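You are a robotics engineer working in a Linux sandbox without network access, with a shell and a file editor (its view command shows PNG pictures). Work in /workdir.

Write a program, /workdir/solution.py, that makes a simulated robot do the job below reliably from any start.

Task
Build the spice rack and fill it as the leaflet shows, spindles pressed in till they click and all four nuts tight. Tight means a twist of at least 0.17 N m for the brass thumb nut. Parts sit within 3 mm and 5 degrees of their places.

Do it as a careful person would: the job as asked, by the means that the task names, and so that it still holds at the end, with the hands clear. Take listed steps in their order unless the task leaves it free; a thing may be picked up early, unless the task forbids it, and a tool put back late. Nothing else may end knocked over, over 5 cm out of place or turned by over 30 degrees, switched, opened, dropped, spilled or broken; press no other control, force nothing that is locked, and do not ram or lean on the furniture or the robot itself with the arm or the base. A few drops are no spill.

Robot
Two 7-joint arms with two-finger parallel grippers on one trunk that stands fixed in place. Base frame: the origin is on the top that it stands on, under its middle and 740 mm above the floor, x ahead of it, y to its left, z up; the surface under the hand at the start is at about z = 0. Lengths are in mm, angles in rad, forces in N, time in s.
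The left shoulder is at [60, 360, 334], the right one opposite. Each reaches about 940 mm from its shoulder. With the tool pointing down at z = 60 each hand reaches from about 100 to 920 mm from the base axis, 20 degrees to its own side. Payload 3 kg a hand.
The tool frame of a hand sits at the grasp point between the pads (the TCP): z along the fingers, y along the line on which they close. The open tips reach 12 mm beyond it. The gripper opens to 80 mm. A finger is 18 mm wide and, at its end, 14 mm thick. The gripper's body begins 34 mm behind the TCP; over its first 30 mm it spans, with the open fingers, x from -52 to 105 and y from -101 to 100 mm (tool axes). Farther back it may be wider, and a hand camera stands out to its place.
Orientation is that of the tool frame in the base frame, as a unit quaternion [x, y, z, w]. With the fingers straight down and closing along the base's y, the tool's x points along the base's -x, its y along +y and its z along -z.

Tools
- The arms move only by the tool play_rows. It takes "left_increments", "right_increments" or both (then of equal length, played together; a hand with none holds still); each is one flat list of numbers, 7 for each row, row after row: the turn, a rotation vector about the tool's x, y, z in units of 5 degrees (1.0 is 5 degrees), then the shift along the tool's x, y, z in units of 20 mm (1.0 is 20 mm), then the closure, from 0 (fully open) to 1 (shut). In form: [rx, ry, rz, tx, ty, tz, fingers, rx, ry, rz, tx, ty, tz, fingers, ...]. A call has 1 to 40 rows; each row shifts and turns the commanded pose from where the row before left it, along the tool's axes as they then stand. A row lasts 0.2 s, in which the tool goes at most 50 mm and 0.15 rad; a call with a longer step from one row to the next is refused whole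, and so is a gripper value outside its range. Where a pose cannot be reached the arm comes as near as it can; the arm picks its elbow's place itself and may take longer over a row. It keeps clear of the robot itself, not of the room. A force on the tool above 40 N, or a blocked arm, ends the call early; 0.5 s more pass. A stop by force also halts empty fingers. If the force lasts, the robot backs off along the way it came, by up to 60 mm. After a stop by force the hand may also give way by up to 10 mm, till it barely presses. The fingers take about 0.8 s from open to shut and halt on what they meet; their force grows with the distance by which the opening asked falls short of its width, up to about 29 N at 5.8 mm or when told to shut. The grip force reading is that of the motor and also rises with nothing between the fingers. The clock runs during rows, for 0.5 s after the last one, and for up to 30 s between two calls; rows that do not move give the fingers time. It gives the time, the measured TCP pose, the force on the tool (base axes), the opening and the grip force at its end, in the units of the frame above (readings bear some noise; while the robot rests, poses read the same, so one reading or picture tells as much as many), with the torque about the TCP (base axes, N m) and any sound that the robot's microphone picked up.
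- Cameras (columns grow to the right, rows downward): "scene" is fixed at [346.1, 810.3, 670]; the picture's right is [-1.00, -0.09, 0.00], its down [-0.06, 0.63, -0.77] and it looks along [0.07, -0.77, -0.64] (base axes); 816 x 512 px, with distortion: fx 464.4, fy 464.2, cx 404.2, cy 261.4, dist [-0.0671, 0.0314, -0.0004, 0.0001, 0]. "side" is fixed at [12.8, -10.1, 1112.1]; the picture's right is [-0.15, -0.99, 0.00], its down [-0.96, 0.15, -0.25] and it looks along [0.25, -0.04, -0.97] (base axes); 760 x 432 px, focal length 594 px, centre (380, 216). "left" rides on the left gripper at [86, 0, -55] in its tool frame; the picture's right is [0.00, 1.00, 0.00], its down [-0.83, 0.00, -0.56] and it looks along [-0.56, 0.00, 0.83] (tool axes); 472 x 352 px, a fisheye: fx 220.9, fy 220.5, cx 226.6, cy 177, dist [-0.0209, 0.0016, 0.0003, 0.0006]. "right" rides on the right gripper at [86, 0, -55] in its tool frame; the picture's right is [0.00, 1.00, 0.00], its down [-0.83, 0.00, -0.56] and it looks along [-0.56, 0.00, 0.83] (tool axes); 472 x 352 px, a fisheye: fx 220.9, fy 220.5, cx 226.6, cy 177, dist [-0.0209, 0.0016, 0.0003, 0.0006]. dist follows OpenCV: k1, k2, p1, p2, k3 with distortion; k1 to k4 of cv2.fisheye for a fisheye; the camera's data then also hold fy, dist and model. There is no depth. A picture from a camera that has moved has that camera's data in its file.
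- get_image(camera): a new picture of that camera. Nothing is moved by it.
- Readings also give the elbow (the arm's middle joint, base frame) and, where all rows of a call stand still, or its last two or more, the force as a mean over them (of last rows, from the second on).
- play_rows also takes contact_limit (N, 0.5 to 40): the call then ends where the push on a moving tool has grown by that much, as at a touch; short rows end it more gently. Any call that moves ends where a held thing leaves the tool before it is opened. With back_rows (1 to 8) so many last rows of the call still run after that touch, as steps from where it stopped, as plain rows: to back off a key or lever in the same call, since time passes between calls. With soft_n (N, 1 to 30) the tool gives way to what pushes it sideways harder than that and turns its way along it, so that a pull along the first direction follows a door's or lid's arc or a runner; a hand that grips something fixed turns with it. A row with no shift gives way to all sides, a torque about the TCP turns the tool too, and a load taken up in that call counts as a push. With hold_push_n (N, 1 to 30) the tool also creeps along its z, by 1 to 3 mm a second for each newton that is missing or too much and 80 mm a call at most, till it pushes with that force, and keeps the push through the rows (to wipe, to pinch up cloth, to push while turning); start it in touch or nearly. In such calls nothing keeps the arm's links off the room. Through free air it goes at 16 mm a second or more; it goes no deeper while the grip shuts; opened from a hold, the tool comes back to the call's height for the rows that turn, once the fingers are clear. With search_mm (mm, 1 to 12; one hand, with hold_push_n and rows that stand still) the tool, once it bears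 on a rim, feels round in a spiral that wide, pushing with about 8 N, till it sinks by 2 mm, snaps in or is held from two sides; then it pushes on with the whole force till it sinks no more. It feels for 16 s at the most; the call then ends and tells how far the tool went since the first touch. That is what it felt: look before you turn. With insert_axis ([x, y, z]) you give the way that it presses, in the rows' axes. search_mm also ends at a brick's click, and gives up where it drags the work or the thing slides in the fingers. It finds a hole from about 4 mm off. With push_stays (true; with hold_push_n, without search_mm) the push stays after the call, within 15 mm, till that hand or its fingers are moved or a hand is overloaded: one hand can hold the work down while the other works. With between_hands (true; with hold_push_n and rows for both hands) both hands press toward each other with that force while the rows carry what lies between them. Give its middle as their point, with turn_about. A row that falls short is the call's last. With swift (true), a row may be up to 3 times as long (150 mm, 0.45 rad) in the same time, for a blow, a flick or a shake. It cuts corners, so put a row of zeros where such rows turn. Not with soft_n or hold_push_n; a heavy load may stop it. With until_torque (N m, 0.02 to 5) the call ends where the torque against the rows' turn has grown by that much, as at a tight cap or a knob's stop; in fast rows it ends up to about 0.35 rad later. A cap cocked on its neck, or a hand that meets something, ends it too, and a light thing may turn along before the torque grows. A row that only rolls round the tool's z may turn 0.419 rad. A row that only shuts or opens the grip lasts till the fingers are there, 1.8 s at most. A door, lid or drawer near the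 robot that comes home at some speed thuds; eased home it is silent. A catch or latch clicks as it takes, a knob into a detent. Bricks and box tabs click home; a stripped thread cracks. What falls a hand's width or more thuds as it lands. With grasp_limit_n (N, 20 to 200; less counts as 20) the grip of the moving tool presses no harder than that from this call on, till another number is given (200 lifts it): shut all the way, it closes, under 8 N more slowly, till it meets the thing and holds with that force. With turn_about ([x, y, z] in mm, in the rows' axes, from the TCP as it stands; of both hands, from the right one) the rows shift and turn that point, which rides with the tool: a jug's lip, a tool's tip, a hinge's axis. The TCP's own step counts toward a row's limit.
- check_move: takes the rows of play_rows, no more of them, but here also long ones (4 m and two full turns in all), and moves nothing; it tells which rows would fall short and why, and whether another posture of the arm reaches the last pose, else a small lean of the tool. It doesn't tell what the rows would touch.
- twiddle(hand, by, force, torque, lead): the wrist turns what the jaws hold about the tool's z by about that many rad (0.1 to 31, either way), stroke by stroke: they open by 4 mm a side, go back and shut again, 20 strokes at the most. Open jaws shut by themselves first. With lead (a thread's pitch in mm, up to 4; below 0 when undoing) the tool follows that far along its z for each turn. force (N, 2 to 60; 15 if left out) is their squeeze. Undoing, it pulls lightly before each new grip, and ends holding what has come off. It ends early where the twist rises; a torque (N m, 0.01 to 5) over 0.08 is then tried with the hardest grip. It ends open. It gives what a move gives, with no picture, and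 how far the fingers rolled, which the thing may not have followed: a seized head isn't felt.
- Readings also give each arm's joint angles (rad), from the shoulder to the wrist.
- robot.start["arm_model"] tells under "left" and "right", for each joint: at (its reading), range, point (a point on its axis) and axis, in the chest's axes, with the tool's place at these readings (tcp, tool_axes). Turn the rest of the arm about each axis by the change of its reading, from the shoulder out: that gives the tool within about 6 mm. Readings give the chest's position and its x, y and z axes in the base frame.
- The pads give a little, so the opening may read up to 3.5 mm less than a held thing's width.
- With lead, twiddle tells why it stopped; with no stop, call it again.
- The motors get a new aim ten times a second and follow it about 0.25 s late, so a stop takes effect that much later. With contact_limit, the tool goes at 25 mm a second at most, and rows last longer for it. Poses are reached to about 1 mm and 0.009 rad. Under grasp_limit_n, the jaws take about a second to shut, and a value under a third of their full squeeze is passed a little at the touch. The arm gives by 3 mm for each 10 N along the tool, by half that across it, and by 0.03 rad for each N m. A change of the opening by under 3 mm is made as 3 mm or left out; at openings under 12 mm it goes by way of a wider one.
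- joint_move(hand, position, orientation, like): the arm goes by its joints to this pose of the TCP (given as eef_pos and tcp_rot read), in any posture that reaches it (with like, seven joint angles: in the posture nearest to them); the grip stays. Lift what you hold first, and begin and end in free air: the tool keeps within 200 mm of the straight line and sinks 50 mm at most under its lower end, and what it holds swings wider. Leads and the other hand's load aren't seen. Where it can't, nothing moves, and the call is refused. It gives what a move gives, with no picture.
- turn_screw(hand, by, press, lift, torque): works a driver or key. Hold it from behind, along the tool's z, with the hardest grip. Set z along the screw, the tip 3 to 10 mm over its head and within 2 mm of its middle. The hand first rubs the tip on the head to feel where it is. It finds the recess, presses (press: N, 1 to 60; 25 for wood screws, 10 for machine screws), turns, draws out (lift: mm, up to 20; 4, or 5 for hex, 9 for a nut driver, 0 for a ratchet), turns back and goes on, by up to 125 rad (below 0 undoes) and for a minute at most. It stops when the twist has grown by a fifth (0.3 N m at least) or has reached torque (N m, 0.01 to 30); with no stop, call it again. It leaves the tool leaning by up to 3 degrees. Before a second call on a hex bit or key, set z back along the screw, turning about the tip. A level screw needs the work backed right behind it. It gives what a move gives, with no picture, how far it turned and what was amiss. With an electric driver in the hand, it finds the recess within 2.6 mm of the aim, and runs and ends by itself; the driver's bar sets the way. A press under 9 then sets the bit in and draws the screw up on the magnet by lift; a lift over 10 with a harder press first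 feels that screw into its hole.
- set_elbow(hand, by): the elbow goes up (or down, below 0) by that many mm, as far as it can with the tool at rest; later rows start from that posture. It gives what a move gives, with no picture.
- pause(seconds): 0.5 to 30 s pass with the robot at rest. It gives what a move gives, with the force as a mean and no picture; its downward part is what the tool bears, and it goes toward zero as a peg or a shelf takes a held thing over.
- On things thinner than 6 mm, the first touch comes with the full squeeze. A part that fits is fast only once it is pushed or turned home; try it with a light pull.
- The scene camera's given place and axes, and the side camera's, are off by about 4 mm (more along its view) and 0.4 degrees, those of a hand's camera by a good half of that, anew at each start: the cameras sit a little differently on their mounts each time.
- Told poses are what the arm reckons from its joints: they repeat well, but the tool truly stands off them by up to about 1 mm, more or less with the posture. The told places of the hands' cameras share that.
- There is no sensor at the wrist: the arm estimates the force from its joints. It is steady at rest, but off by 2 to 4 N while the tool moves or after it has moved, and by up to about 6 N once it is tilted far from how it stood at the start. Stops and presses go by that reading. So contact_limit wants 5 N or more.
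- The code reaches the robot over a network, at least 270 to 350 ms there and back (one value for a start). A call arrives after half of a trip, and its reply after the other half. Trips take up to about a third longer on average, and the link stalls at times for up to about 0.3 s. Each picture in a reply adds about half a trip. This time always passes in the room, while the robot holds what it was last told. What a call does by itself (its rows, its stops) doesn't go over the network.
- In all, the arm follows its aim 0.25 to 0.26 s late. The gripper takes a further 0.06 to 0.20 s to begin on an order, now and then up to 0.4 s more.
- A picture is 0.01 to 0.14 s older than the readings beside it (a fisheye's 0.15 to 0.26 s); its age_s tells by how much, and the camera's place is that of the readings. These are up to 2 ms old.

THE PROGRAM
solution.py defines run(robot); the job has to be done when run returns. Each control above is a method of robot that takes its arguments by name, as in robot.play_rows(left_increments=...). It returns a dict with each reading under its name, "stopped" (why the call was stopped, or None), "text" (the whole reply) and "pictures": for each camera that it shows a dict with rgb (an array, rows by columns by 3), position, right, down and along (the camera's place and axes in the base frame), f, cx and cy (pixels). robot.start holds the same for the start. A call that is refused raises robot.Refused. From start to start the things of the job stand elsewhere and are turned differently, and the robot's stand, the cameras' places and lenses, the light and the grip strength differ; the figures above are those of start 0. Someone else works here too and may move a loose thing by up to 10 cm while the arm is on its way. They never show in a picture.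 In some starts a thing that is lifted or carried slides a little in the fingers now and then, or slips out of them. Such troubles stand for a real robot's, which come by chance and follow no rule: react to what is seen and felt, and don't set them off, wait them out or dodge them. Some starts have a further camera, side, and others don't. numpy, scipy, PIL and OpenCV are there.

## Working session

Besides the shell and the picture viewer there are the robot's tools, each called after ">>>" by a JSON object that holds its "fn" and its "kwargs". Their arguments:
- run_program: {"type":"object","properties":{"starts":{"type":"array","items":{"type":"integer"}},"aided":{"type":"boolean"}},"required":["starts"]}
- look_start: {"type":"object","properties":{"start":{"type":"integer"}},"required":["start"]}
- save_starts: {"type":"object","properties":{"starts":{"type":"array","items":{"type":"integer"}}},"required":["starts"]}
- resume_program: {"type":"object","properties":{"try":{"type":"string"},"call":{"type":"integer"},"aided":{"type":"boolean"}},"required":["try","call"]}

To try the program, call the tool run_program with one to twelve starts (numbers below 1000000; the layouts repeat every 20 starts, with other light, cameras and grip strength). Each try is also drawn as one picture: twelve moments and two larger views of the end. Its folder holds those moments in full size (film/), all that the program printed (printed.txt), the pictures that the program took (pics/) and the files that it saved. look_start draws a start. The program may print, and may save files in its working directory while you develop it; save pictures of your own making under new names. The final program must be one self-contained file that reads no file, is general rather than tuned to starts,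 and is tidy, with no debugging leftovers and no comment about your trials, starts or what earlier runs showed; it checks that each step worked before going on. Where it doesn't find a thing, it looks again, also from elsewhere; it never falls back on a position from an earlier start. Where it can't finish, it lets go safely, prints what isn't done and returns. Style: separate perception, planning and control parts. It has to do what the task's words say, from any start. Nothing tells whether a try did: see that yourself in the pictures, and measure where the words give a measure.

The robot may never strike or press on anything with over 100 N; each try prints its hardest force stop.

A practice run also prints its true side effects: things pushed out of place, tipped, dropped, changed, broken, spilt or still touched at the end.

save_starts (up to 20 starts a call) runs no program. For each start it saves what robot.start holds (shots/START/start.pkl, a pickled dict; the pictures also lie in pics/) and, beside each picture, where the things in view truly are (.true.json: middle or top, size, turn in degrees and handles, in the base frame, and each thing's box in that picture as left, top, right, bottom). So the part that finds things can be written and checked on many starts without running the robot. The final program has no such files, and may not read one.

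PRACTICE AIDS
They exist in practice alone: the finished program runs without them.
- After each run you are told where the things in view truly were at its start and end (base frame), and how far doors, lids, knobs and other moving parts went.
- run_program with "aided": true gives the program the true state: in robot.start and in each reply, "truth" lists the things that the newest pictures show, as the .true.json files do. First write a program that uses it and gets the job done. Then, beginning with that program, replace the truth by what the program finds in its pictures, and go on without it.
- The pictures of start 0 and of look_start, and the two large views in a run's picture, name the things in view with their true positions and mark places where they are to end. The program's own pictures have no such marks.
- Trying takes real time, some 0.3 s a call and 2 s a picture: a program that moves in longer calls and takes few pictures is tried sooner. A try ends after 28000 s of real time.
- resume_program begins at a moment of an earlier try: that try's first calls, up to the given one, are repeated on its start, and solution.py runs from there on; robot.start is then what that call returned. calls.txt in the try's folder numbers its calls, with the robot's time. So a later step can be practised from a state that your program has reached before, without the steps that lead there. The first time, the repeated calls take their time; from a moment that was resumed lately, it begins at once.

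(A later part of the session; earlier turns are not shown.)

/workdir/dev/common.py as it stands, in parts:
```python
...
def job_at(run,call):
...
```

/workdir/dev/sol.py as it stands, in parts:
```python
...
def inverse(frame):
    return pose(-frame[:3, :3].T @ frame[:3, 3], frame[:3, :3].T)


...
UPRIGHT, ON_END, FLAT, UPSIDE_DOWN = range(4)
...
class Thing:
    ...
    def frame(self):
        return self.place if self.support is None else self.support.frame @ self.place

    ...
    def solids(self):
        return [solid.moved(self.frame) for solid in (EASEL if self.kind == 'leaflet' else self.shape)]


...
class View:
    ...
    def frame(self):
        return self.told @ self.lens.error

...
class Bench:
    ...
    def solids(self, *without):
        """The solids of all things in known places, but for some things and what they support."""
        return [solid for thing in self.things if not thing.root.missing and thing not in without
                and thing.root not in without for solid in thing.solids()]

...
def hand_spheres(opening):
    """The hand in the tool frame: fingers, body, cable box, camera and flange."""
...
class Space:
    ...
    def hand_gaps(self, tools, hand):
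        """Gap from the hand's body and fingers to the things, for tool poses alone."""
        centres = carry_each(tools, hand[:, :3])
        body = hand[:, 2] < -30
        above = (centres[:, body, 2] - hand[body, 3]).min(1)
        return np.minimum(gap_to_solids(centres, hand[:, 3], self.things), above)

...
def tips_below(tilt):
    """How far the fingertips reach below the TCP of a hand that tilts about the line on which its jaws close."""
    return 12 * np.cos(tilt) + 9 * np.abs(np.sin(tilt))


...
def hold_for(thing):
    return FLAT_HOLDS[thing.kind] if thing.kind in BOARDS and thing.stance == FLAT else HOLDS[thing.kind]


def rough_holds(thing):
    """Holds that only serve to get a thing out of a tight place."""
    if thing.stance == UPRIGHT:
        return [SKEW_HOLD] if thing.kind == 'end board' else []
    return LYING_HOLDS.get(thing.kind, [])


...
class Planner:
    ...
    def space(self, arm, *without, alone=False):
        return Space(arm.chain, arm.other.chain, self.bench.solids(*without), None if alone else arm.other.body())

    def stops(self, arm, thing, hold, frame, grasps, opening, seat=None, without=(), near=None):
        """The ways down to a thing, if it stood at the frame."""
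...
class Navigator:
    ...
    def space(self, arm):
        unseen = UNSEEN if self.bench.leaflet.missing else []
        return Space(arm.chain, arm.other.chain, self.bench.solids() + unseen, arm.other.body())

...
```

View /workdir/dev/o1.png

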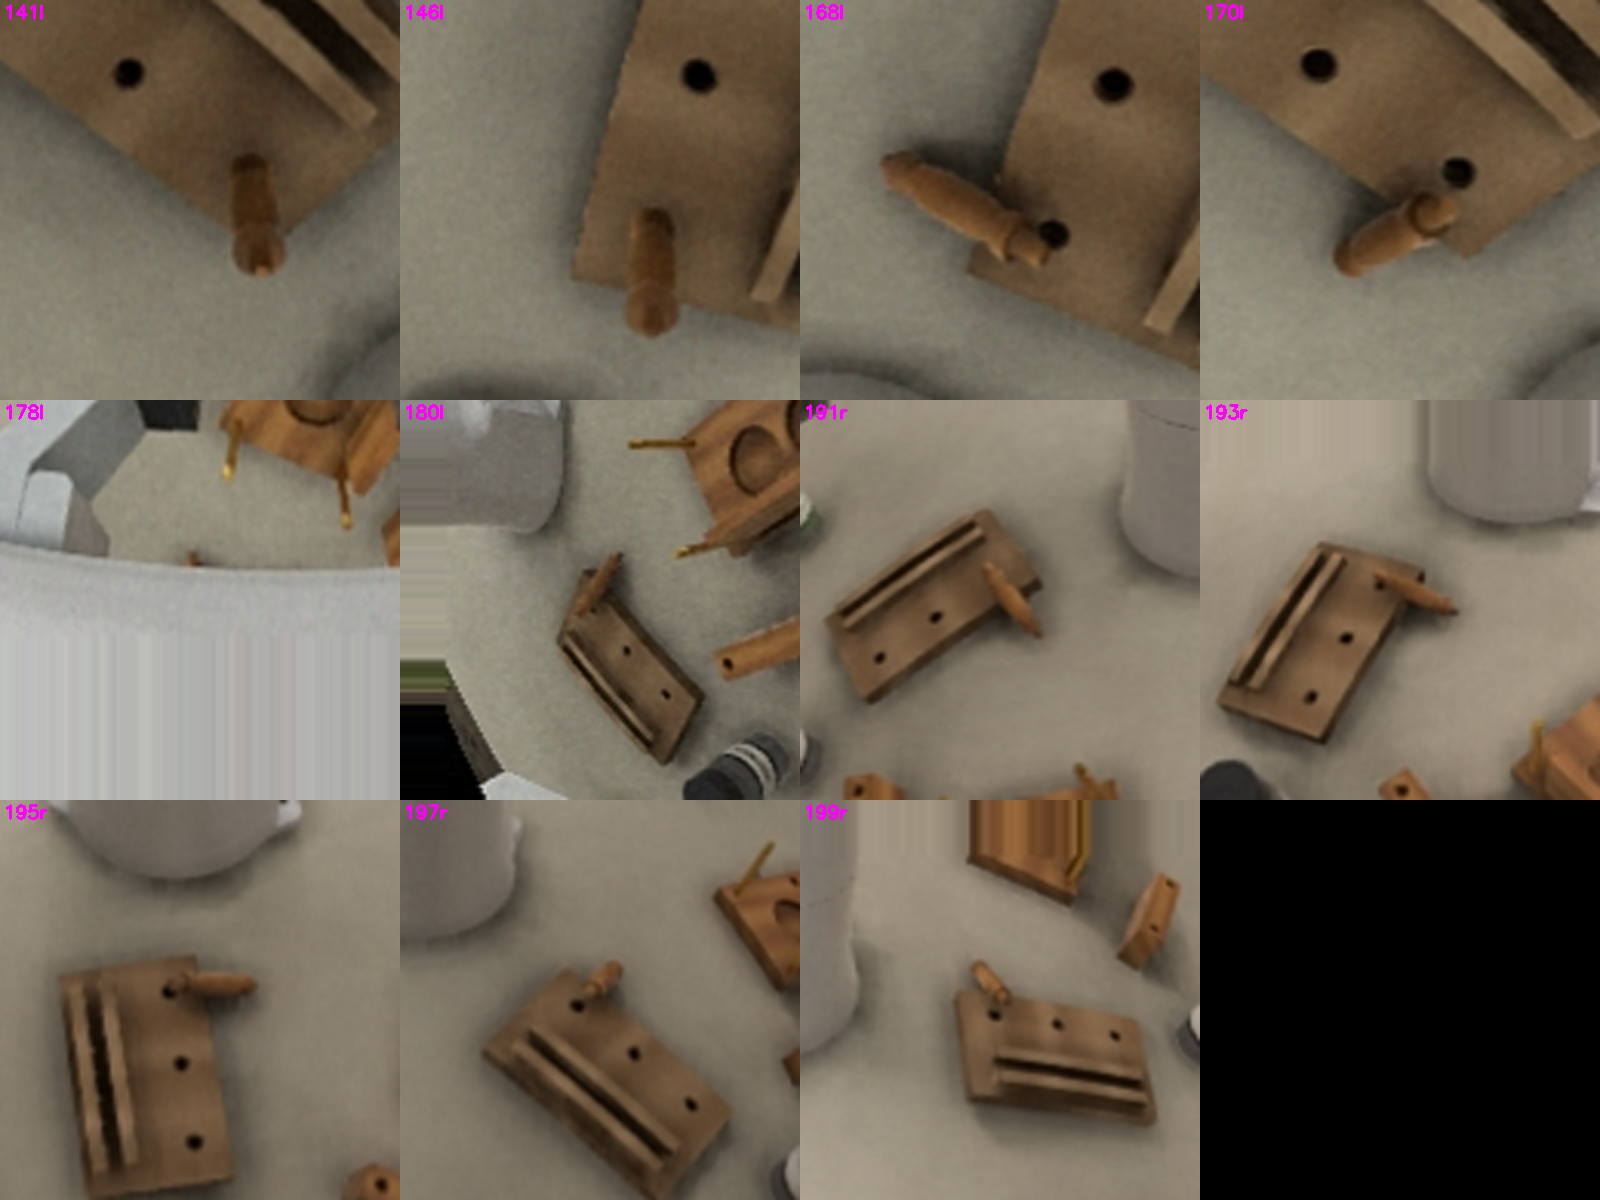

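View /workdir/dev/o2.png

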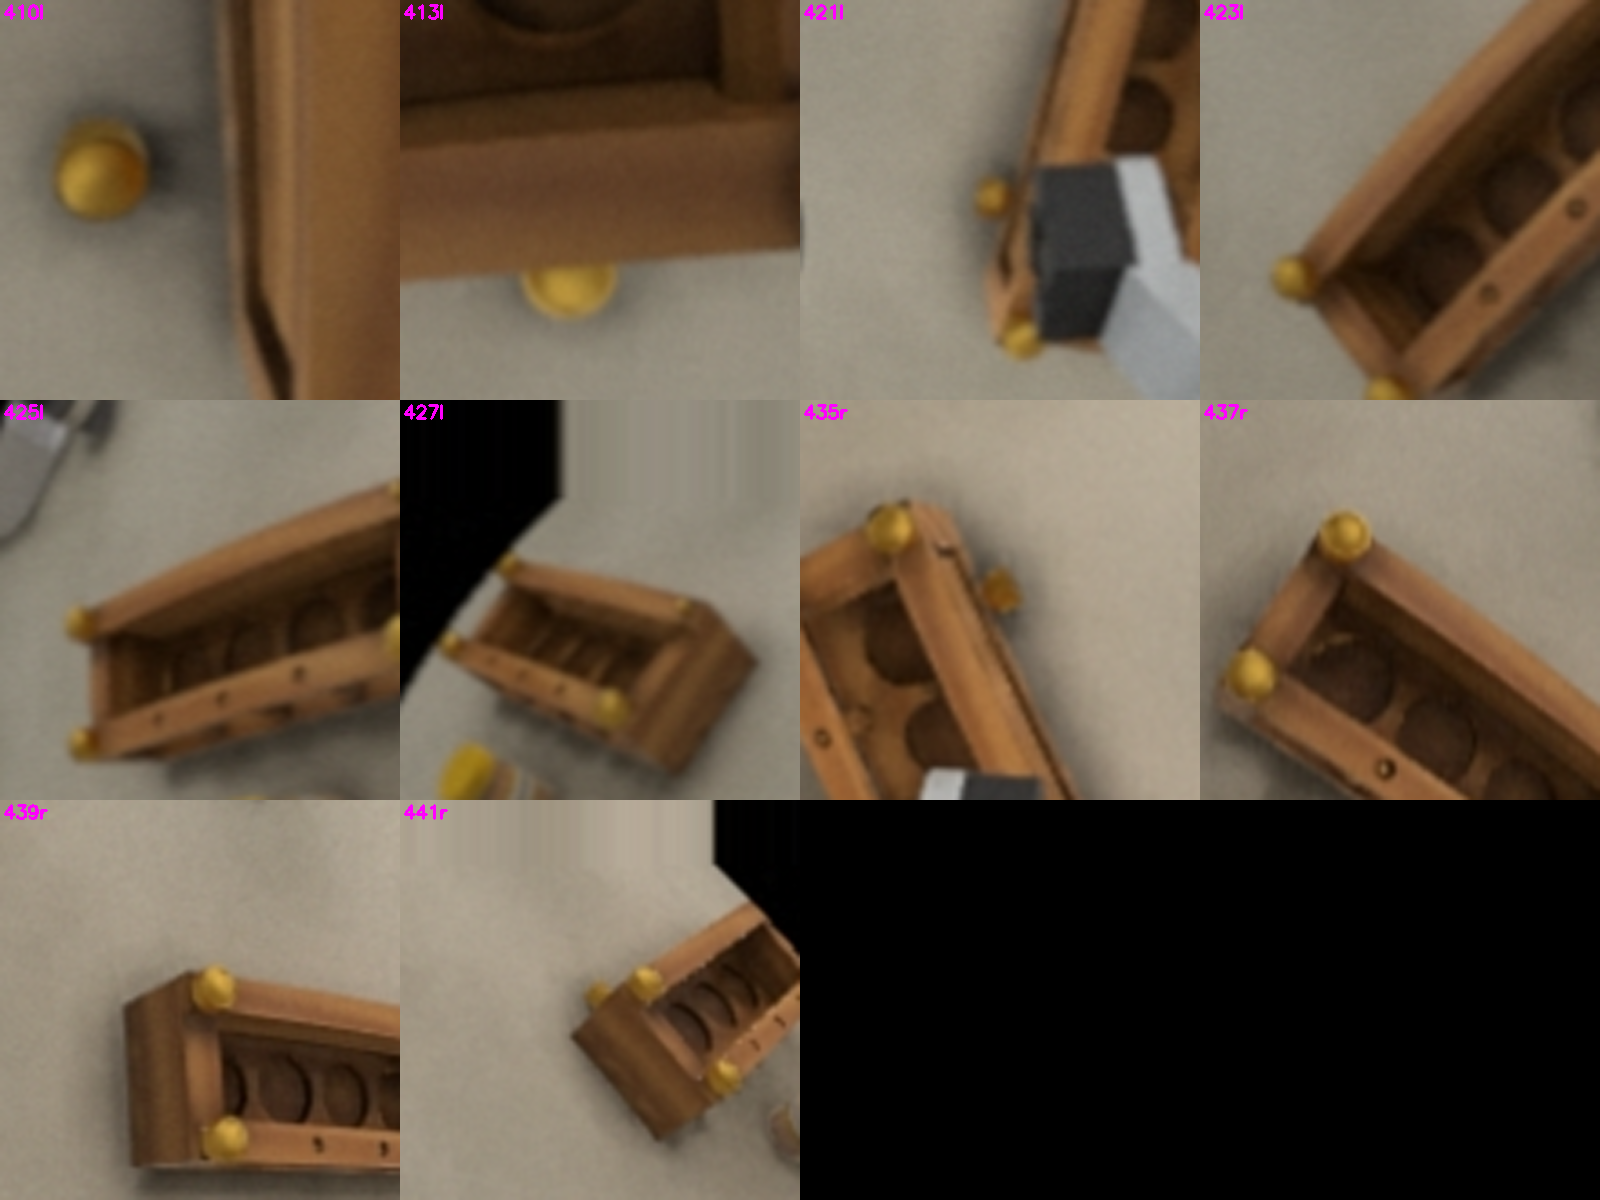

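```bash
cd /workdir; cat src/e_planning.py; sed -n 1,140p src/b_parts.py
```

```text
# ======================================================================================================
# Planning: free space, postures and routes
# ======================================================================================================

POLE = [cylinder(52, (0, 70)), box((-130, 76), 60, (0, 140)),
        cylinder(26, (0, 1000)).moved(shift(z=120) @ turn(y=-0.23))]
WALL = box((725, 900), 4000, (-100, 2000))
LINK, BODY, CAMERA, FINGER = range(4)
FROM_ITSELF, FROM_OTHER_STAND = np.array([14.0, 32.0, 21.0, 6.0]), np.array([14.0, 32.0, 30.0, 6.0])
FROM_POLE, FROM_OTHER_ARM, FROM_OTHER_COLUMN, TCP_FROM_COLUMNS = 6.0, 52.0, 42.0, 130.0


def gap_to_solids(centres, radii, solids):
    """The least gap between any solid and the spheres of each row."""
    gaps = np.full(len(centres), 200.0)
    low, high = centres.min((0, 1)), centres.max((0, 1))
    for solid in solids:
        middle = solid.frame[:3, 3]
        if np.linalg.norm(middle - np.clip(middle, low, high)) - np.linalg.norm(solid.half) < 60 + np.max(radii):
            gaps = np.minimum(gaps, (solid.distance(centres) - radii).min(1))
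    return gaps


def gap_to_spheres(centres, radii, others, other_radii):
    squares = ((centres ** 2).sum(-1)[:, :, None] + (others ** 2).sum(-1)[:, None]
               - 2 * centres @ others.transpose(0, 2, 1))
    return (np.sqrt(np.maximum(squares, 0)) - radii[:, None] - other_radii).min((1, 2))


def shortfall(value, least, ample):
    """Nothing for an ample value, rising to 1 at the least allowed, infinite below that."""
    return np.where(value < least, np.inf, np.clip((ample - value) / (ample - least), 0, 1) ** 2)


def joint_strain(chain, postures):
    """How near postures are to the joints' limits or to one that failed, and how far from a plain elbow-up one.

    Rows pull a wrist that is turned over back towards the plain posture, so such postures are the last resort.
    """
    strain = (shortfall(chain.slack(postures).min(-1), 0.06, 0.3) + shortfall(postures[..., 3], 0.62, 1.0)
              + 0.3 * np.abs(postures[..., [2, 4]]).sum(-1) + 4 * ramp(np.abs(postures[..., 4]), 1.3, 2.0))
    for failed in chain.failed:
        strain = strain + 1.5 * np.exp(-(posture_distance(postures, failed) / 0.45) ** 2)
    return np.where(np.isnan(strain), np.inf, strain)


def posture_distance(first, second):
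    return np.linalg.norm((first - second) * (1, 1, 0.8, 0.8, 0.5, 0.5, 0.2), axis=-1)


class Space:
    """What one arm has to keep clear of: things, the table, itself and the other arm."""

    def __init__(self, chain, other, things, other_spheres=None):
        self.chain, self.things, self.other, self.other_stand = chain, list(things), other_spheres, other.stand
        self.column = [other.stand[1], cylinder(60, (274, 400), x=other.shoulder[0], y=other.shoulder[1])]
        self.axes = [Solid(stand[1].frame, stand[1].half * (0, 0, 1), True) for stand in (chain.stand, other.stand)]

    def hand_gaps(self, tools, hand):
        """Gap from the hand's body and fingers to the things, for tool poses alone."""
        centres = carry_each(tools, hand[:, :3])
        body = hand[:, 2] < -30
        above = (centres[:, body, 2] - hand[body, 3]).min(1)
        return np.minimum(gap_to_solids(centres, hand[:, 3], self.things), above)

    def gaps(self, postures, hand):
        """Gaps of the hand to the room and of the links to the room, and the room to spare within the robot itself."""
        chain = self.chain
        links, tool = chain.spheres(postures, hand)
        radii, far = chain.body[:, 3], chain.links >= 2
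        of_hand = np.minimum(gap_to_solids(tool, hand[:, 3], self.things + [WALL]), (tool[..., 2] - hand[:, 3]).min(1))
        of_links = np.minimum(gap_to_solids(links[:, far], radii[far], self.things + [WALL]),
                              (links[..., 2] - radii).min(1))
        centres, order = np.concatenate([links, tool], 1), np.append(chain.links, np.full(len(hand), 6))
        kinds = np.append(np.full(len(radii), LINK),
                          np.select([hand[:, 2] > -30, hand[:, 0] > 40], [FINGER, CAMERA], BODY))
        radii = np.append(radii, hand[:, 3])
        own, foreign = (radii + np.maximum(margins - chain.leeway, margins[FINGER])[kinds]
                        for margins in (FROM_ITSELF, FROM_OTHER_STAND))
        inner, far, outer = order <= 1, order >= 2, order >= 4
        spare = [gap_to_solids(centres[:, far], own[far], chain.stand),
                 gap_to_solids(centres[:, far], foreign[far], self.other_stand),
                 gap_to_solids(centres[:, far], radii[far] + FROM_POLE, POLE),
                 gap_to_solids(centres[:, far], radii[far] + FROM_OTHER_COLUMN, self.column),
                 gap_to_solids(chain.forward(postures)[:, None, :3, 3], TCP_FROM_COLUMNS, self.axes),
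                 gap_to_spheres(centres[:, outer], own[outer], centres[:, inner], radii[inner])]
        if self.other is not None:
            spare.append(gap_to_spheres(centres, radii + FROM_OTHER_ARM, self.other[None, :, :3], self.other[:, 3]))
        return of_hand, of_links, np.min(spare, 0)

    def strain(self, postures, hand):
        """How awkward each posture is; infinite where it cannot be used."""
        _, of_links, spare = self.gaps(postures, hand)
        return shortfall(of_links, 10, 40) + 2.5 * shortfall(spare, 0, 35) + joint_strain(self.chain, postures)

    def reach(self, strokes, hand):
        """For each stroke (tool poses that follow each other), the easiest postures and their strain."""
        strokes = np.asarray(strokes)
        choices = self.chain.postures_for(strokes[:, 0])
        least = joint_strain(self.chain, choices)
        order = np.argsort(least, 1)
        best = np.zeros(strokes.shape[:2] + (7,))
        strains = np.full(len(strokes), np.inf)
        for ranks in (order[:, :1], order[:, 1:5], order[:, 5:24]):
            which, column = np.nonzero(np.take_along_axis(least, ranks, 1) < strains[:, None] - 0.1)
            postures = choices[which, ranks[which, column]][:, None]
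            strain = np.zeros(len(which))
            for index in range(strokes.shape[1]):
                if not len(which):
                    break
                solved, good = self.chain.solve(strokes[which, index], postures[:, -1], 10)
                good &= np.abs(solved - postures[:, -1]).max(1) < 1.0
                strain = np.maximum(strain, self.strain(solved, hand))
                good &= strain < strains[which]
                postures = np.concatenate([postures, solved[:, None]], 1)[good]
                which, strain = which[good], strain[good]
            for row, found, value in zip(which, postures, strain):
                if value < strains[row]:
                    best[row], strains[row] = found[1:], value
        return best, strains

    def route(self, start, goal, hand, margins, random):
        """Postures that lead from the start to the goal by straight joint moves, or None.

        Away from the two ends the route keeps the margins, which stand for the three kinds of gaps.
        """
        ends = np.array([start, goal])
        at_ends = np.array(self.gaps(ends, hand)).T
        lean = max(np.arccos(-self.chain.forward(ends)[:, 2, 2].clip(-1, 1)).max() + 0.25, 0.9)

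        def clear(postures):
            away = np.abs(postures[:, None] - ends).max(2)[:, :, None]
            needed = np.minimum((at_ends - 3 + np.multiply(margins, 2) * away).min(1), margins)
            upright = self.chain.forward(postures)[:, 2, 2] < -np.cos(lean)
            return (np.array(self.gaps(postures, hand)).T >= needed).all(1) & upright

        def free(first, second):
            return clear(np.linspace(first, second, int(np.abs(second - first).max() / 0.04) + 2)).all()

        if free(start, goal):
            return [goal]
        stops = self._stops(ends, random)
        nodes = np.concatenate([ends, stops[clear(stops)]])
        lengths = posture_distance(nodes[:, None], nodes) + 0.3
        known = set()
        for _ in range(250):
            before = dijkstra(np.where(np.isfinite(lengths), lengths, 0), indices=1, return_predecessors=True)[1]
            path = [0]
            while path[-1] > 1 or len(path) == 1:
                path.append(before[path[-1]])
            if path[-1] < 0:
                return None
            for edge in zip(path, path[1:]):
                if edge not in known and not free(nodes[edge[0]], nodes[edge[1]]):
                    lengths[edge] = lengths[edge[::-1]] = np.inf
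                    break
                known.add(edge)
            else:
                return list(nodes[path[1:]])
        return None

    def _stops(self, ends, random):
        """Postures to pass through: above both ends, above the way between them, and round about."""
        chain = self.chain
        shares = np.concatenate([np.repeat([0, 1], 14), random.uniform(0, 1, 24)])[:, None]
        postures = ends[0] + shares * (ends[1] - ends[0])
        goals = chain.forward(postures)
        goals[:, 2, 3] += np.resize([40, 80, 130, 200, 260], len(goals))
        loose = np.arange(len(goals)) % 14 >= 4
        goals[loose, :2, 3] += random.normal(0, 80, (loose.sum(), 2))
        raised = chain.solve(goals, postures)[0]
        choices = chain.postures_for(goals)
        easy = np.nan_to_num(choices[np.arange(len(goals)), joint_strain(chain, choices).argmin(1)])
        scattered = raised + random.normal(0, 0.25, raised.shape)
        return np.clip(np.concatenate([raised, easy[::2], scattered[::2]]), chain.low + 0.1, chain.high - 0.1)


def resting_postures(chain):
    """High, folded postures in which an arm is out of the other's way."""
    outward = np.sign(chain.shoulder[1]) * chain.sense
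    return np.array([[outward * bearing, -0.45, 0, 1.75, 0, 1.6, -0.8] for bearing in (0.6, 0.0, 1.1, 1.6, 2.2, -0.5)])


# ======================================================================================================
# The parts: each frame has its origin under the part's middle, x along the part and z up
# ======================================================================================================

COLOURS = ('red', 'yellow', 'green', 'black')
SHELF_TOP = 18.0
STUD_X, STUD_Y, STUD_TOP = 127.0, 38.0, 89.0
NUT_HEIGHT = 14.0
SPINDLE_X = (-56.0, 0.0, 56.0)
POCKET_X = (-84.0, -28.0, 28.0, 84.0)
SHEET = shift(z=6) @ turn(x=np.radians(60))
DIAGRAM_DISCS = carry(SHEET, [(u, 44, 0) for u in (44.6, 81.8, 119.0, 156.2)])


def jar_shape(colour):
    return [cylinder(22, (76, 92), colour), cylinder(22, (0, 76))]


SHAPES = {
    'shelf': [box(276, 96, (0, SHELF_TOP), 'warm')]
    + [cylinder(2.6, (SHELF_TOP, STUD_TOP), None, x, y) for x in (-STUD_X, STUD_X) for y in (-STUD_Y, STUD_Y)],
    'holder': [box(150, (-21, 69), (0, 16), 'warm'), box(120, 27, (16, 38))],
    'leaflet': [box((9, 193), (12, 77), (0, 0.2), 'warm').moved(SHEET)],
    'back board': [box(226, 9, (0, 60), 'warm')],
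    'spindle': [cylinder(6.5, (10, 60), 'warm'), cylinder(3.4, (0, 10), 'warm'), cylinder(2.6, (60, 68), 'warm')],
    'end board': [box(96, 22, (0, 50), 'warm')],
    'grooved rail': [box(276, 20, (0, 10), 'warm')],
    'bored rail': [box(276, 20, (0, 10), 'warm')],
    'nut': [cylinder(10.5, (0, NUT_HEIGHT), 'warm'), cylinder(7, (NUT_HEIGHT, 17), 'warm')],
    **{f'{colour} jar': jar_shape(colour) for colour in COLOURS},
}
EASEL = [box(424, (-3, 299), (-30, 1)).moved(SHEET), box(424, (60, 215), (0, 100))]
JARS, BOARDS = [f'{colour} jar' for colour in COLOURS], ['back board', 'end board']
STRIPES = {jar: [cylinder(22.2, (z, z + 4), colour) for z in (23.5, 51.5)] for jar, colour in zip(JARS, COLOURS)}


def toppled(kind, **angles):
    """The pose of a part that is turned over, with its middle above the origin and its lowest point at z = 0."""
    solids = [solid.moved(turn(**angles)) for solid in SHAPES[kind]]
    corners = np.array([solid.frame[:3, 3] + side * solid.extent for solid in solids for side in (1, -1)])
    low, high = corners.min(0), corners.max(0)
    return shift(*-(low + high)[:2] / 2, -low[2]) @ turn(**angles)


UPRIGHT, ON_END, FLAT, UPSIDE_DOWN = range(4)
STANCES = {kind: [np.eye(4)] for kind in SHAPES}
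for jar in JARS:
    STANCES[jar].append(toppled(jar, y=np.pi / 2))
for lying in ('spindle', 'nut'):
    STANCES[lying] += [toppled(lying, y=np.pi / 2), toppled(lying, y=-np.pi / 2)]
STANCES['nut'].append(toppled('nut', x=np.pi))
NUT_ON_ITS_RIM, RAIL_ON_ITS_EDGE = toppled('nut', y=np.pi / 2 + 0.35), toppled('grooved rail', x=np.pi / 2)
for board in BOARDS:
    STANCES[board] += [toppled(board, y=np.pi / 2), toppled(board, x=np.pi / 2)]


def is_upright(frame):
    return tilt_of(frame) < 0.5


class Thing:
    """A part, the holder or the leaflet, and its place: on the table, or in the frame of what supports it.

    A thing counts as `fallen` as long as it may be in another stance than the believed one.
    """

    def __init__(self, kind, place=None, support=None):
        self.kind, self.place, self.support = kind, place, support
        self.missing, self.fallen, self.fitted, self.seat = place is None, False, False, None

    @property
    def frame(self):
        return self.place if self.support is None else self.support.frame @ self.place

    @property
    def root(self):
        return self.support or self

    @property
    def shape(self):
        return SHAPES[self.kind]

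    @property
    def bulk(self):
        return max(self.shape, key=lambda solid: solid.half.prod())

    @property
    def stance(self):
        """Which of its kind's stances the thing is in."""
        return int(np.argmax([stance[2, :3] @ self.frame[2, :3] for stance in STANCES[self.kind]]))

    @property
    def bearing(self):
        """The pose that its stance gives it on its footing."""
        return STANCES[self.kind][self.stance]

    @property
    def footing(self):
        """The upright frame on the table to which its stance refers."""
        frame = self.frame @ inverse(self.bearing)
        return on_table(*frame[:2, 3], yaw_of(frame))

    def solids(self):
        return [solid.moved(self.frame) for solid in (EASEL if self.kind == 'leaflet' else self.shape)]


def hand_solids(opening):
    """The parts of the hand that its own camera sees, in the tool frame."""
    solids = [box(40, 202, (-70, -34))]
    for side in (-1, 1):
        for inner, outer, z, width in ((-1.5, 14, (-14, 12), 19), (6, 21, (-26, -12), 21), (3, 27, (-36, -22), 22)):
            solids.append(box(width, sorted((side * (opening / 2 + inner), side * (opening / 2 + outer))), z))
    return solids
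```

```bash
cd /workdir; sed -n 140,200p src/b_parts.py; cat src/g_control.py
```

```text
# ======================================================================================================
# Control
# ======================================================================================================

class Setback(Exception):
    """A step did not work; it may be tried again after a new look. `weight` tells how many attempts that uses up."""
    weight = 1.0


class Refusal(Setback):
    """The robot would not make a move, or not all of it."""


class Arm:
    """One arm: its readings, its moves and its camera."""

    def __init__(self, robot, name, readings):
        self.robot, self.name, self.readings = robot, name, readings
        model = robot.start['arm_model'][name]
        self.chain = Chain(model, np.array(robot.start['chest position'], float))
        self.lens = Lens(robot.start['pictures'][name], self.tool)
        self.aim = self.tool
        self.closure = 0.0
        self.other, self.sounds = None, []
        self.load, self.hold, self.taken_from = None, None, None

    def reading(self, name):
        return np.array(self.readings[f'{self.name}_{name}'], float)

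    @property
    def tool(self):
        return pose(self.reading('eef_pos'), Rotation.from_quat(self.reading('tcp_rot')).as_matrix())

    @property
    def posture(self):
        return self.reading('joint angles')

    @property
    def opening(self):
        return float(self.reading('opening'))

    def hand(self):
        """The hand and what it holds, as spheres in the tool frame."""
        return np.concatenate([hand_spheres(self.opening)] + [solid.spheres() for solid in self.held()])

    def held(self):
        return self.load.solids() if self.load else []

    def body(self):
        return self.chain.filled(self.posture, self.hand())

    def call(self, control, **arguments):
        try:
            reply = getattr(self.robot, control)(**arguments)
        except self.robot.Refused as refusal:
            raise Refusal(f'{control} was refused: {refusal}')
        self.readings.update(reply)
        self.sounds.append(str(reply.get('heard') or ''))
        return reply

    def heard_click(self):
        return any('snap' in sound or 'click' in sound for sound in self.sounds)

    def play(self, poses, **options):
        """Leads the tool through the poses, one row each; tells whether a touch that the options ask for ended that."""
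        for first in range(0, len(poses), 40):
            rows = []
            for goal in poses[first:first + 40]:
                step = inverse(self.aim) @ goal
                rows += [*rotation_vector(step[:3, :3]) / np.radians(5), *step[:3, 3] / 20, self.closure]
                self.aim = goal
            reply = self.call('play_rows', **{f'{self.name}_increments': [float(v) for v in rows]}, **options)
            distance, angle = apart(self.aim, self.tool)
            fell_short = 'out of reach' in reply['text'] and (distance > 2.5 or angle > 0.03)
            if reply['stopped'] or fell_short:
                self.aim = self.tool
                reason = reply['stopped']
                if options and reason and 'held thing' not in reason and 'blocked' not in reason:
                    return True
                raise self._failure(reply)
        return False

    def line(self, goal, step=30.0, **options):
        """Moves the tool straight to a pose, by at most `step` in each row; tells what `play` tells."""
        start = self.aim
        spin = rotation_vector(start[:3, :3].T @ goal[:3, :3])
        count = int(max(apart(start, goal)[0] / step, np.linalg.norm(spin) / 0.12)) + 1
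        shares = np.arange(1, count + 1) / count
        return self.play([pose(start[:3, 3] + s * (goal[:3, 3] - start[:3, 3]), (start @ turn(*s * spin))[:3, :3])
                          for s in shares], **options)

    def follow(self, postures):
        """Goes by the joints through the postures, in legs that keep the tool near their chords.

        A leg that cannot be finished is gone back along, so that the arm is not left in a tight place.
        """
        for goal in postures:
            start = self.posture
            path = self.chain.forward(np.linspace(start, goal, 9))[:, :3, 3]
            bow = np.linalg.norm(path - np.linspace(path[0], path[-1], 9), axis=1).max()
            legs = np.linspace(start, goal, int(max(np.sqrt(bow / 45), np.abs(goal - start)[:6].max() / 1.6)) + 2)
            for before, posture in zip(legs, legs[1:]):
                try:
                    self._swing(posture)
                except Setback:
                    self.chain.failed.append(self.posture)
                    with suppress(Setback):
                        self._swing(before)
                    raise

    def _swing(self, posture):
        """Makes a joint move, or the same way by rows if that is refused."""
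        tool, reply = self.chain.forward(posture)[0], {'stopped': None}
        try:
            reply = self.call('joint_move', hand=self.name, position=tool[:3, 3].tolist(), like=posture.tolist(),
                              orientation=Rotation.from_matrix(tool[:3, :3]).as_quat().tolist())
            self.aim = tool
        except Refusal:
            way = self.chain.forward(np.linspace(self.posture, posture, 60))
            pace = max(apart(*pair)[0] / 25 + apart(*pair)[1] / 0.12 for pair in zip(way, way[1:]))
            with suppress(Refusal):
                self.play(way[::-max(int(1 / max(pace, 0.01)), 1)][::-1])
        distance, angle = apart(tool, self.tool)
        if reply['stopped'] or distance > 8 or angle > 0.08:
            self.aim = self.tool
            raise self._failure(reply)

    def _failure(self, reply):
        if reply['stopped']:
            return Setback(f'the {self.name} arm did not get there: {reply["stopped"]}')
        return Refusal(f'a pose was out of reach of the {self.name} arm')

    def open_to(self, width):
        self.closure = float(np.clip(1 - width / 80, 0, 1))
        self.play([self.aim])

    def look(self):
        picture = self.call('get_image', camera=self.name)['pictures'][self.name]
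        own = self.body()[:(self.chain.links <= 3).sum()]
        return View(picture, self.lens, self.tool, self.opening, np.concatenate([own, self.other.body()]), self.held())

    def feel_in(self, push, radius):
        """Feels round in a spiral for the hole that the held thing rests beside."""
        self.play([self.aim] * 2, hold_push_n=push, search_mm=radius, insert_axis=(-self.aim[2, :3]).tolist())
        self.aim = self.tool

    def quarter_roll(self):
        """Turns the hand about its own axis, the way that the wrist has more room."""
        way = np.sign(self.chain.low[6] + self.chain.high[6] - 2 * self.posture[6]) * self.chain.roll_sense
        self.line(self.aim @ turn(z=way * np.pi / 2))

    def twiddle(self, by, torque, **options):
        """Turns what stands between the jaws; tells why that was stopped, if it was, and how far the fingers rolled."""
        reply = self.call('twiddle', hand=self.name, by=by, torque=torque, **options)
        self.aim, self.closure = self.tool, 1 - self.opening / 80
        return reply['stopped'] or '', abs(float(reply.get('fingers rolled') or 0))
```

```bash
cd /workdir/dev; cat > d1.py <<'E'
import sys; from common import *; import sol
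from sol import *
for a in sys.argv[1:]:
    run,call=a.split('@'); J=job_at(run,int(call)); B=J.bench; P=J.planner
    t=[t for t in B.things if t.stance!=UPRIGHT][0]
    print(a,t.kind,t.stance,np.round(t.frame,2),'shelf',np.round(inverse(B.shelf.frame)@t.solids()[0].frame[:,3],1),'holder',np.round(inverse(B.holder.frame)@t.solids()[0].frame[:,3],1))
    for hold in [hold_for(t),*rough_holds(t)]:
        sp=P.space(J.arms[0],t,alone=True); sp.things+=t.solids()
        tools=(t.frame@hold.turns)@hold.approaches[:,None]
        tilts=np.arccos(np.clip(-tools[...,2,2],-1,1))
        ok=(tools[...,2,3]-tips_below(tilts)>-1)&(np.abs(tools[...,2,1])<=.1)&(tilts<1.55)
        g=sp.hand_gaps(tools[ok],hand_spheres(hold.wide))
        print(' hold',hold.width,ok.sum(),np.round(np.sort(g)[::-1][:10],1))
        for arm in J.arms:
            print('  ',arm.name,np.round(sorted(s.cost for s in P.stops(arm,t,hold,t.frame,hold.approaches,hold.wide))[:5],1))
E
OMP_NUM_THREADS=1 python3 d1.py 046_start180@199 046_start203@443
```

```text
046_start180@199 spindle 1 [[   0.      0.95    0.31  209.71]
 [  -0.      0.31   -0.95 -290.01]
 [  -1.      0.      0.      6.5 ]
 [   0.      0.      0.      1.  ]] shelf [2.86e+02 2.00e-01 6.50e+00 1.00e+00] holder [-53.2  74.5   6.5   1. ]
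 hold 12.8 18 [  9.3   6.8   6.8   4.7   4.7 -12.5 -12.5 -13.2 -13.2 -14.1]
   left [inf inf inf inf inf]
   right [inf inf inf inf inf]
 hold 51 22 [-12.3 -12.3 -12.3 -12.3 -12.5 -12.5 -12.5 -12.5 -12.8 -12.8]
   left [inf inf inf inf inf]
   right [inf inf inf inf inf]
 hold 12.8 264 [8.7 8.7 8.4 8.4 8.1 8.1 8.1 7.9 7.6 7.6]
   left [inf inf inf inf inf]
   right [inf inf inf inf inf]
046_start203@443 nut 2 [[ -0.    -0.     1.   243.71]
 [  0.    -1.    -0.   -66.68]
 [  1.     0.     0.    10.5 ]
 [  0.     0.     0.     1.  ]] shelf [-87.4  57.9  10.5   1. ] holder [-100.7  443.2   10.5    1. ]
 hold 20.6 23 [  0.1  -2.1 -12.9 -18.2 -19.8 -19.8 -20.2 -21.7 -22.  -22. ]
   left [inf inf inf inf inf]
   right [inf inf inf inf inf]
 hold 16.6 26 [-18.1 -18.1 -18.1 -18.1 -18.5 -18.9 -18.9 -20.9 -20.9 -21. ]
   left [inf inf inf inf inf]
   right [inf inf inf inf inf]
```

```bash
cd /workdir; cat src/a_geometry.py; grep -n "def hand_spheres" -A28 src/d_kinematics.py; cat dev/inject.py; cat dev/ed.py dev/build.sh
```

```text
"""Builds the spice rack of the leaflet and fills it.

The file has five parts: geometry and the shapes of the parts, perception, planning, control, and the
job itself. Lengths are in mm, angles in rad, poses are 4 x 4 matrices in the robot's base frame.
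"""
import itertools
from contextlib import contextmanager, suppress

import cv2
import numpy as np
from scipy.sparse.csgraph import dijkstra
from scipy.spatial.transform import Rotation

LEVEL = 0


def note(text, level=1):
    if level <= LEVEL:
        print(text)


# ======================================================================================================
# Geometry
# ======================================================================================================

def pose(position=(0, 0, 0), rotation=None):
    result = np.eye(4)
    result[:3, 3] = position
    if rotation is not None:
        result[:3, :3] = rotation
    return result


def shift(x=0.0, y=0.0, z=0.0):
    return pose((x, y, z))


def turn(x=0.0, y=0.0, z=0.0):
    return pose(rotation=Rotation.from_rotvec((x, y, z)).as_matrix())


def on_table(x, y, yaw=0.0, z=0.0):
    return shift(x, y, z) @ turn(z=yaw)


def inverse(frame):
    return pose(-frame[:3, :3].T @ frame[:3, 3], frame[:3, :3].T)


def carry(frame, points):
    """Points of a frame, given in its parent frame."""
    return np.asarray(points, float) @ frame[:3, :3].T + frame[:3, 3]


def carry_each(frames, points):
    """The same points of each of many frames, given in their parent frame."""
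    return points @ frames[:, :3, :3].transpose(0, 2, 1) + frames[:, None, :3, 3]


def yaw_of(frame):
    return np.arctan2(frame[1, 0], frame[0, 0])


def tilt_of(frame):
    return np.arccos(np.clip(frame[2, 2], -1, 1))


def rotation_vector(matrix):
    return Rotation.from_matrix(matrix).as_rotvec()


def apart(first, second):
    """Distance and angle between two poses."""
    step = inverse(first) @ second
    return np.linalg.norm(step[:3, 3]), np.linalg.norm(rotation_vector(step[:3, :3]))


def unit(vectors):
    return vectors / (np.linalg.norm(vectors, axis=-1, keepdims=True) + 1e-12)


class Solid:
    """A box, or a cylinder about its z, with the pose of its middle and its half sizes."""

    def __init__(self, frame, half, is_round=False, colour=None):
        self.frame, self.half, self.is_round, self.colour = frame, np.asarray(half, float), is_round, colour

    def moved(self, frame):
        return Solid(frame @ self.frame, self.half, self.is_round, self.colour)

    def grown(self, margin):
        return Solid(self.frame, self.half + margin, self.is_round, self.colour)

    @property
    def extent(self):
        """Half sizes along the axes of the parent frame."""
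        return np.abs(self.frame[:3, :3]) @ self.half

    def local(self, points):
        return (points - self.frame[:3, 3]) @ self.frame[:3, :3]

    def distance(self, points):
        """Signed distance of points from the surface."""
        p = np.abs(self.local(points))
        if self.is_round:
            a, b = np.hypot(p[..., 0], p[..., 1]) - self.half[0], p[..., 2] - self.half[2]
            return np.hypot(np.maximum(a, 0), np.maximum(b, 0)) + np.minimum(np.maximum(a, b), 0)
        p -= self.half
        deepest = np.maximum(np.maximum(p[..., 0], p[..., 1]), p[..., 2])
        np.maximum(p, 0, out=p)
        return np.sqrt(np.einsum('...i,...i', p, p)) + np.minimum(deepest, 0)

    def hit(self, eye, rays):
        """How far each ray from the eye goes till it meets the solid; infinite if it misses."""
        o, d = self.local(eye), rays @ self.frame[:3, :3]
        d = np.where(np.abs(d) < 1e-9, 1e-9, d)
        low, high = (-self.half - o) / d, (self.half - o) / d
        enter, leave = np.minimum(low, high).max(-1), np.maximum(low, high).min(-1)
        if self.is_round:
            a, b = (d[..., :2] ** 2).sum(-1), d[..., :2] @ o[:2]
            square = b * b - a * (o[:2] @ o[:2] - self.half[0] ** 2)
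            root = np.sqrt(np.maximum(square, 0))
            enter = np.where(square > 0, np.maximum(enter, (-b - root) / a), np.inf)
            leave = np.minimum(leave, (-b + root) / a)
        return np.where((enter < leave) & (enter > 0), enter, np.inf)

    def spheres(self, largest=12.0):
        """Spheres (x, y, z, radius) that fill the solid."""
        radius = self.half[0] if self.is_round else min(self.half.min(), largest)
        reach = np.maximum(self.half - radius, 0)
        grid = [np.linspace(-r, r, int(np.ceil(r / max(radius, 7.0) * 1.2)) + 1) for r in reach]
        centres = carry(self.frame, np.stack(np.meshgrid(*grid), -1).reshape(-1, 3))
        return np.column_stack([centres, np.full(len(centres), radius + 1.5)])


def box(x, y, z, colour=None):
    """A box from three ranges; a single number stands for a size about zero."""
    spans = np.array([(-s / 2, s / 2) if np.isscalar(s) else s for s in (x, y, z)], float)
    return Solid(pose(spans.mean(1)), (spans[:, 1] - spans[:, 0]) / 2, False, colour)


def cylinder(radius, z, colour=None, x=0.0, y=0.0):
    return Solid(shift(x, y, (z[0] + z[1]) / 2), (radius, radius, (z[1] - z[0]) / 2), True, colour)
24:def hand_spheres(opening):
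25-    """The hand in the tool frame: fingers, body, cable box, camera and flange."""
26-    spheres = []
27-    for side in (-1, 1):
28-        y = side * (opening / 2 + 7)
29-        spheres += row_of((-3, y, 5), (-3, y, -11), 3, 7) + row_of((3, y, 5), (3, y, -11), 3, 7)
30-        spheres += [(0, y + side * 9, -25, 11)]
31-        spheres += row_of((side * 11, -91, -44), (side * 11, 91, -44), 15, 10.5)
32-        spheres += row_of((-40, side * 5, -52), (-40, side * 5, -66), 2, 14)
33-        spheres += [(0, side * 62, -122, 26)]
34-    spheres += row_of((0, -74, -76), (0, 74, -76), 7, 30)
35-    spheres += [(91, 0, -58, 22), (65, 0, -76, 10), (45, 0, -85, 10), (0, 0, -130, 46), (0, 0, -165, 46)]
36-    return np.array(spheres, float)
37-
38-
39-class Chain:
40-    """One arm's kinematics, for many postures at a time, and its links as spheres.
41-
42-    Plans shun the `failed` postures, and may cut their margins to the robot's own body by the `leeway`.
43-    """
44-
45-    def __init__(self, model, chest):
46-        self.zero = np.array(model['at'], float)
47-        self.low, self.high = np.array(model['range'], float).T
48-        self.points = np.array(model['point'], float) + chest
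49-        self.axes = unit(np.array(model['axis'], float))
50-        axes = Rotation.from_matrix(np.array(model['tool_axes'], float).T).as_matrix()
51-        self.tool = pose(np.array(model['tcp'], float) + chest, axes)
52-        self.shoulder, self.failed, self.leeway = self.points[0], [], 0.0


_take = Job.take; _rng = None
ATTEMPTS = 7
CHANCE = {'back board': .6, 'spindle': .25, 'end board': .3, 'nut': .2, 'grooved rail': .15, 'bored rail': .15, **{j: .35 for j in JARS}}
def take(self, transfer):
    global _rng
    _rng = _rng or np.random.default_rng(int(self.arms[0].robot.start['pictures']['left']['rgb'].astype(int).sum()))
    thing, arm = transfer.thing, transfer.arm
    first = thing.stance == UPRIGHT and not getattr(thing, 'tested', False) and transfer.seat is not None
    _take(self, transfer)
    if first:
        thing.tested = True
    if not first or _rng.uniform() > CHANCE.get(thing.kind, 0): return
    here, goal = arm.tool @ thing.place, transfer.end.frame
    for share in _rng.uniform(0.1, 0.7, 8):
        spot = pose(here[:3, 3] + share * (goal[:3, 3] - here[:3, 3]), here[:3, :3]); spot[2, 3] = 0
        if not self.planner.has_room(thing, spot) or self.bench.shelf.solids()[0].distance(spot[:3, 3]) < 70: continue
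        stop = self.planner.stops(arm, thing, arm.hold, spot, inverse(thing.place)[None], arm.hold.loose, near=arm.posture)[0]
        if stop.cost < 2:
            self.make_way(arm, stop.postures); self.go(arm, stop.postures[0]); break
    with suppress(Setback):
        sign = _rng.choice([-1, 1])
        tilt = turn(x=sign * _rng.uniform(.15, .4)) if thing.kind in BOARDS else turn(y=sign * _rng.uniform(0, .15 if 'rail' in thing.kind else .45))
        arm.line(raised(arm.aim, _rng.uniform(0, 20)) @ tilt)
    note(f'INJECT {thing.kind} at {np.round(arm.tool[:3, 3])}', 2)
    arm.open_to(80); arm.play([arm.aim] * 3); arm.open_to(0)
    self.check_grip(arm)
Job.take = take
LAST = lambda self, seat: False
_do_step = Job.do_step
def do_step(self, seat):
    if LAST(self, seat): self.seats.remove(seat); return
    try: _do_step(self, seat)
    except Setback as e:
        note(f'GAVE UP {seat.kind}: {e}', 0); self.seats.remove(seat)
        for arm in self.arms:
            self.get_clear()
            if arm.load: arm.open_to(70); arm.load = None
        for t in list(self.bench.things):
            if t.missing or t.stance != UPRIGHT: self.bench.things.remove(t)
        if seat.kind in ('end board', 'grooved rail', 'bored rail'): self.seats = [s for s in self.seats if s.kind in JARS or s not in self.undone()]
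Job.do_step = do_step
def sub(f,a,b,n=1):
    p='/workdir/src/'+[x for x in __import__('os').listdir('/workdir/src') if x.startswith(f)][0]
    s=open(p).read(); assert s.count(a)>=1,(f,a); assert n==0 or s.count(a)==n,(f,a,s.count(a)); open(p,'w').write(s.replace(a,b))
def between(f,a,b,new):
    "replaces from the start of a up to (not including) b"
    p='/workdir/src/'+[x for x in __import__('os').listdir('/workdir/src') if x.startswith(f)][0]
    s=open(p).read(); assert s.count(a)==1,(f,a,s.count(a)); i=s.index(a); j=s.index(b,i+1) if b else len(s); open(p,'w').write(s[:i]+new+s[j:])
#!/bin/bash
# usage: build.sh [tail files in dev/...]   (no args = final file)
cd /workdir; cat src/*.py > dev/sol.py; cp dev/sol.py solution.py
for f in "$@"; do cat dev/$f.py >> solution.py; done
python3 -m py_compile solution.py
```

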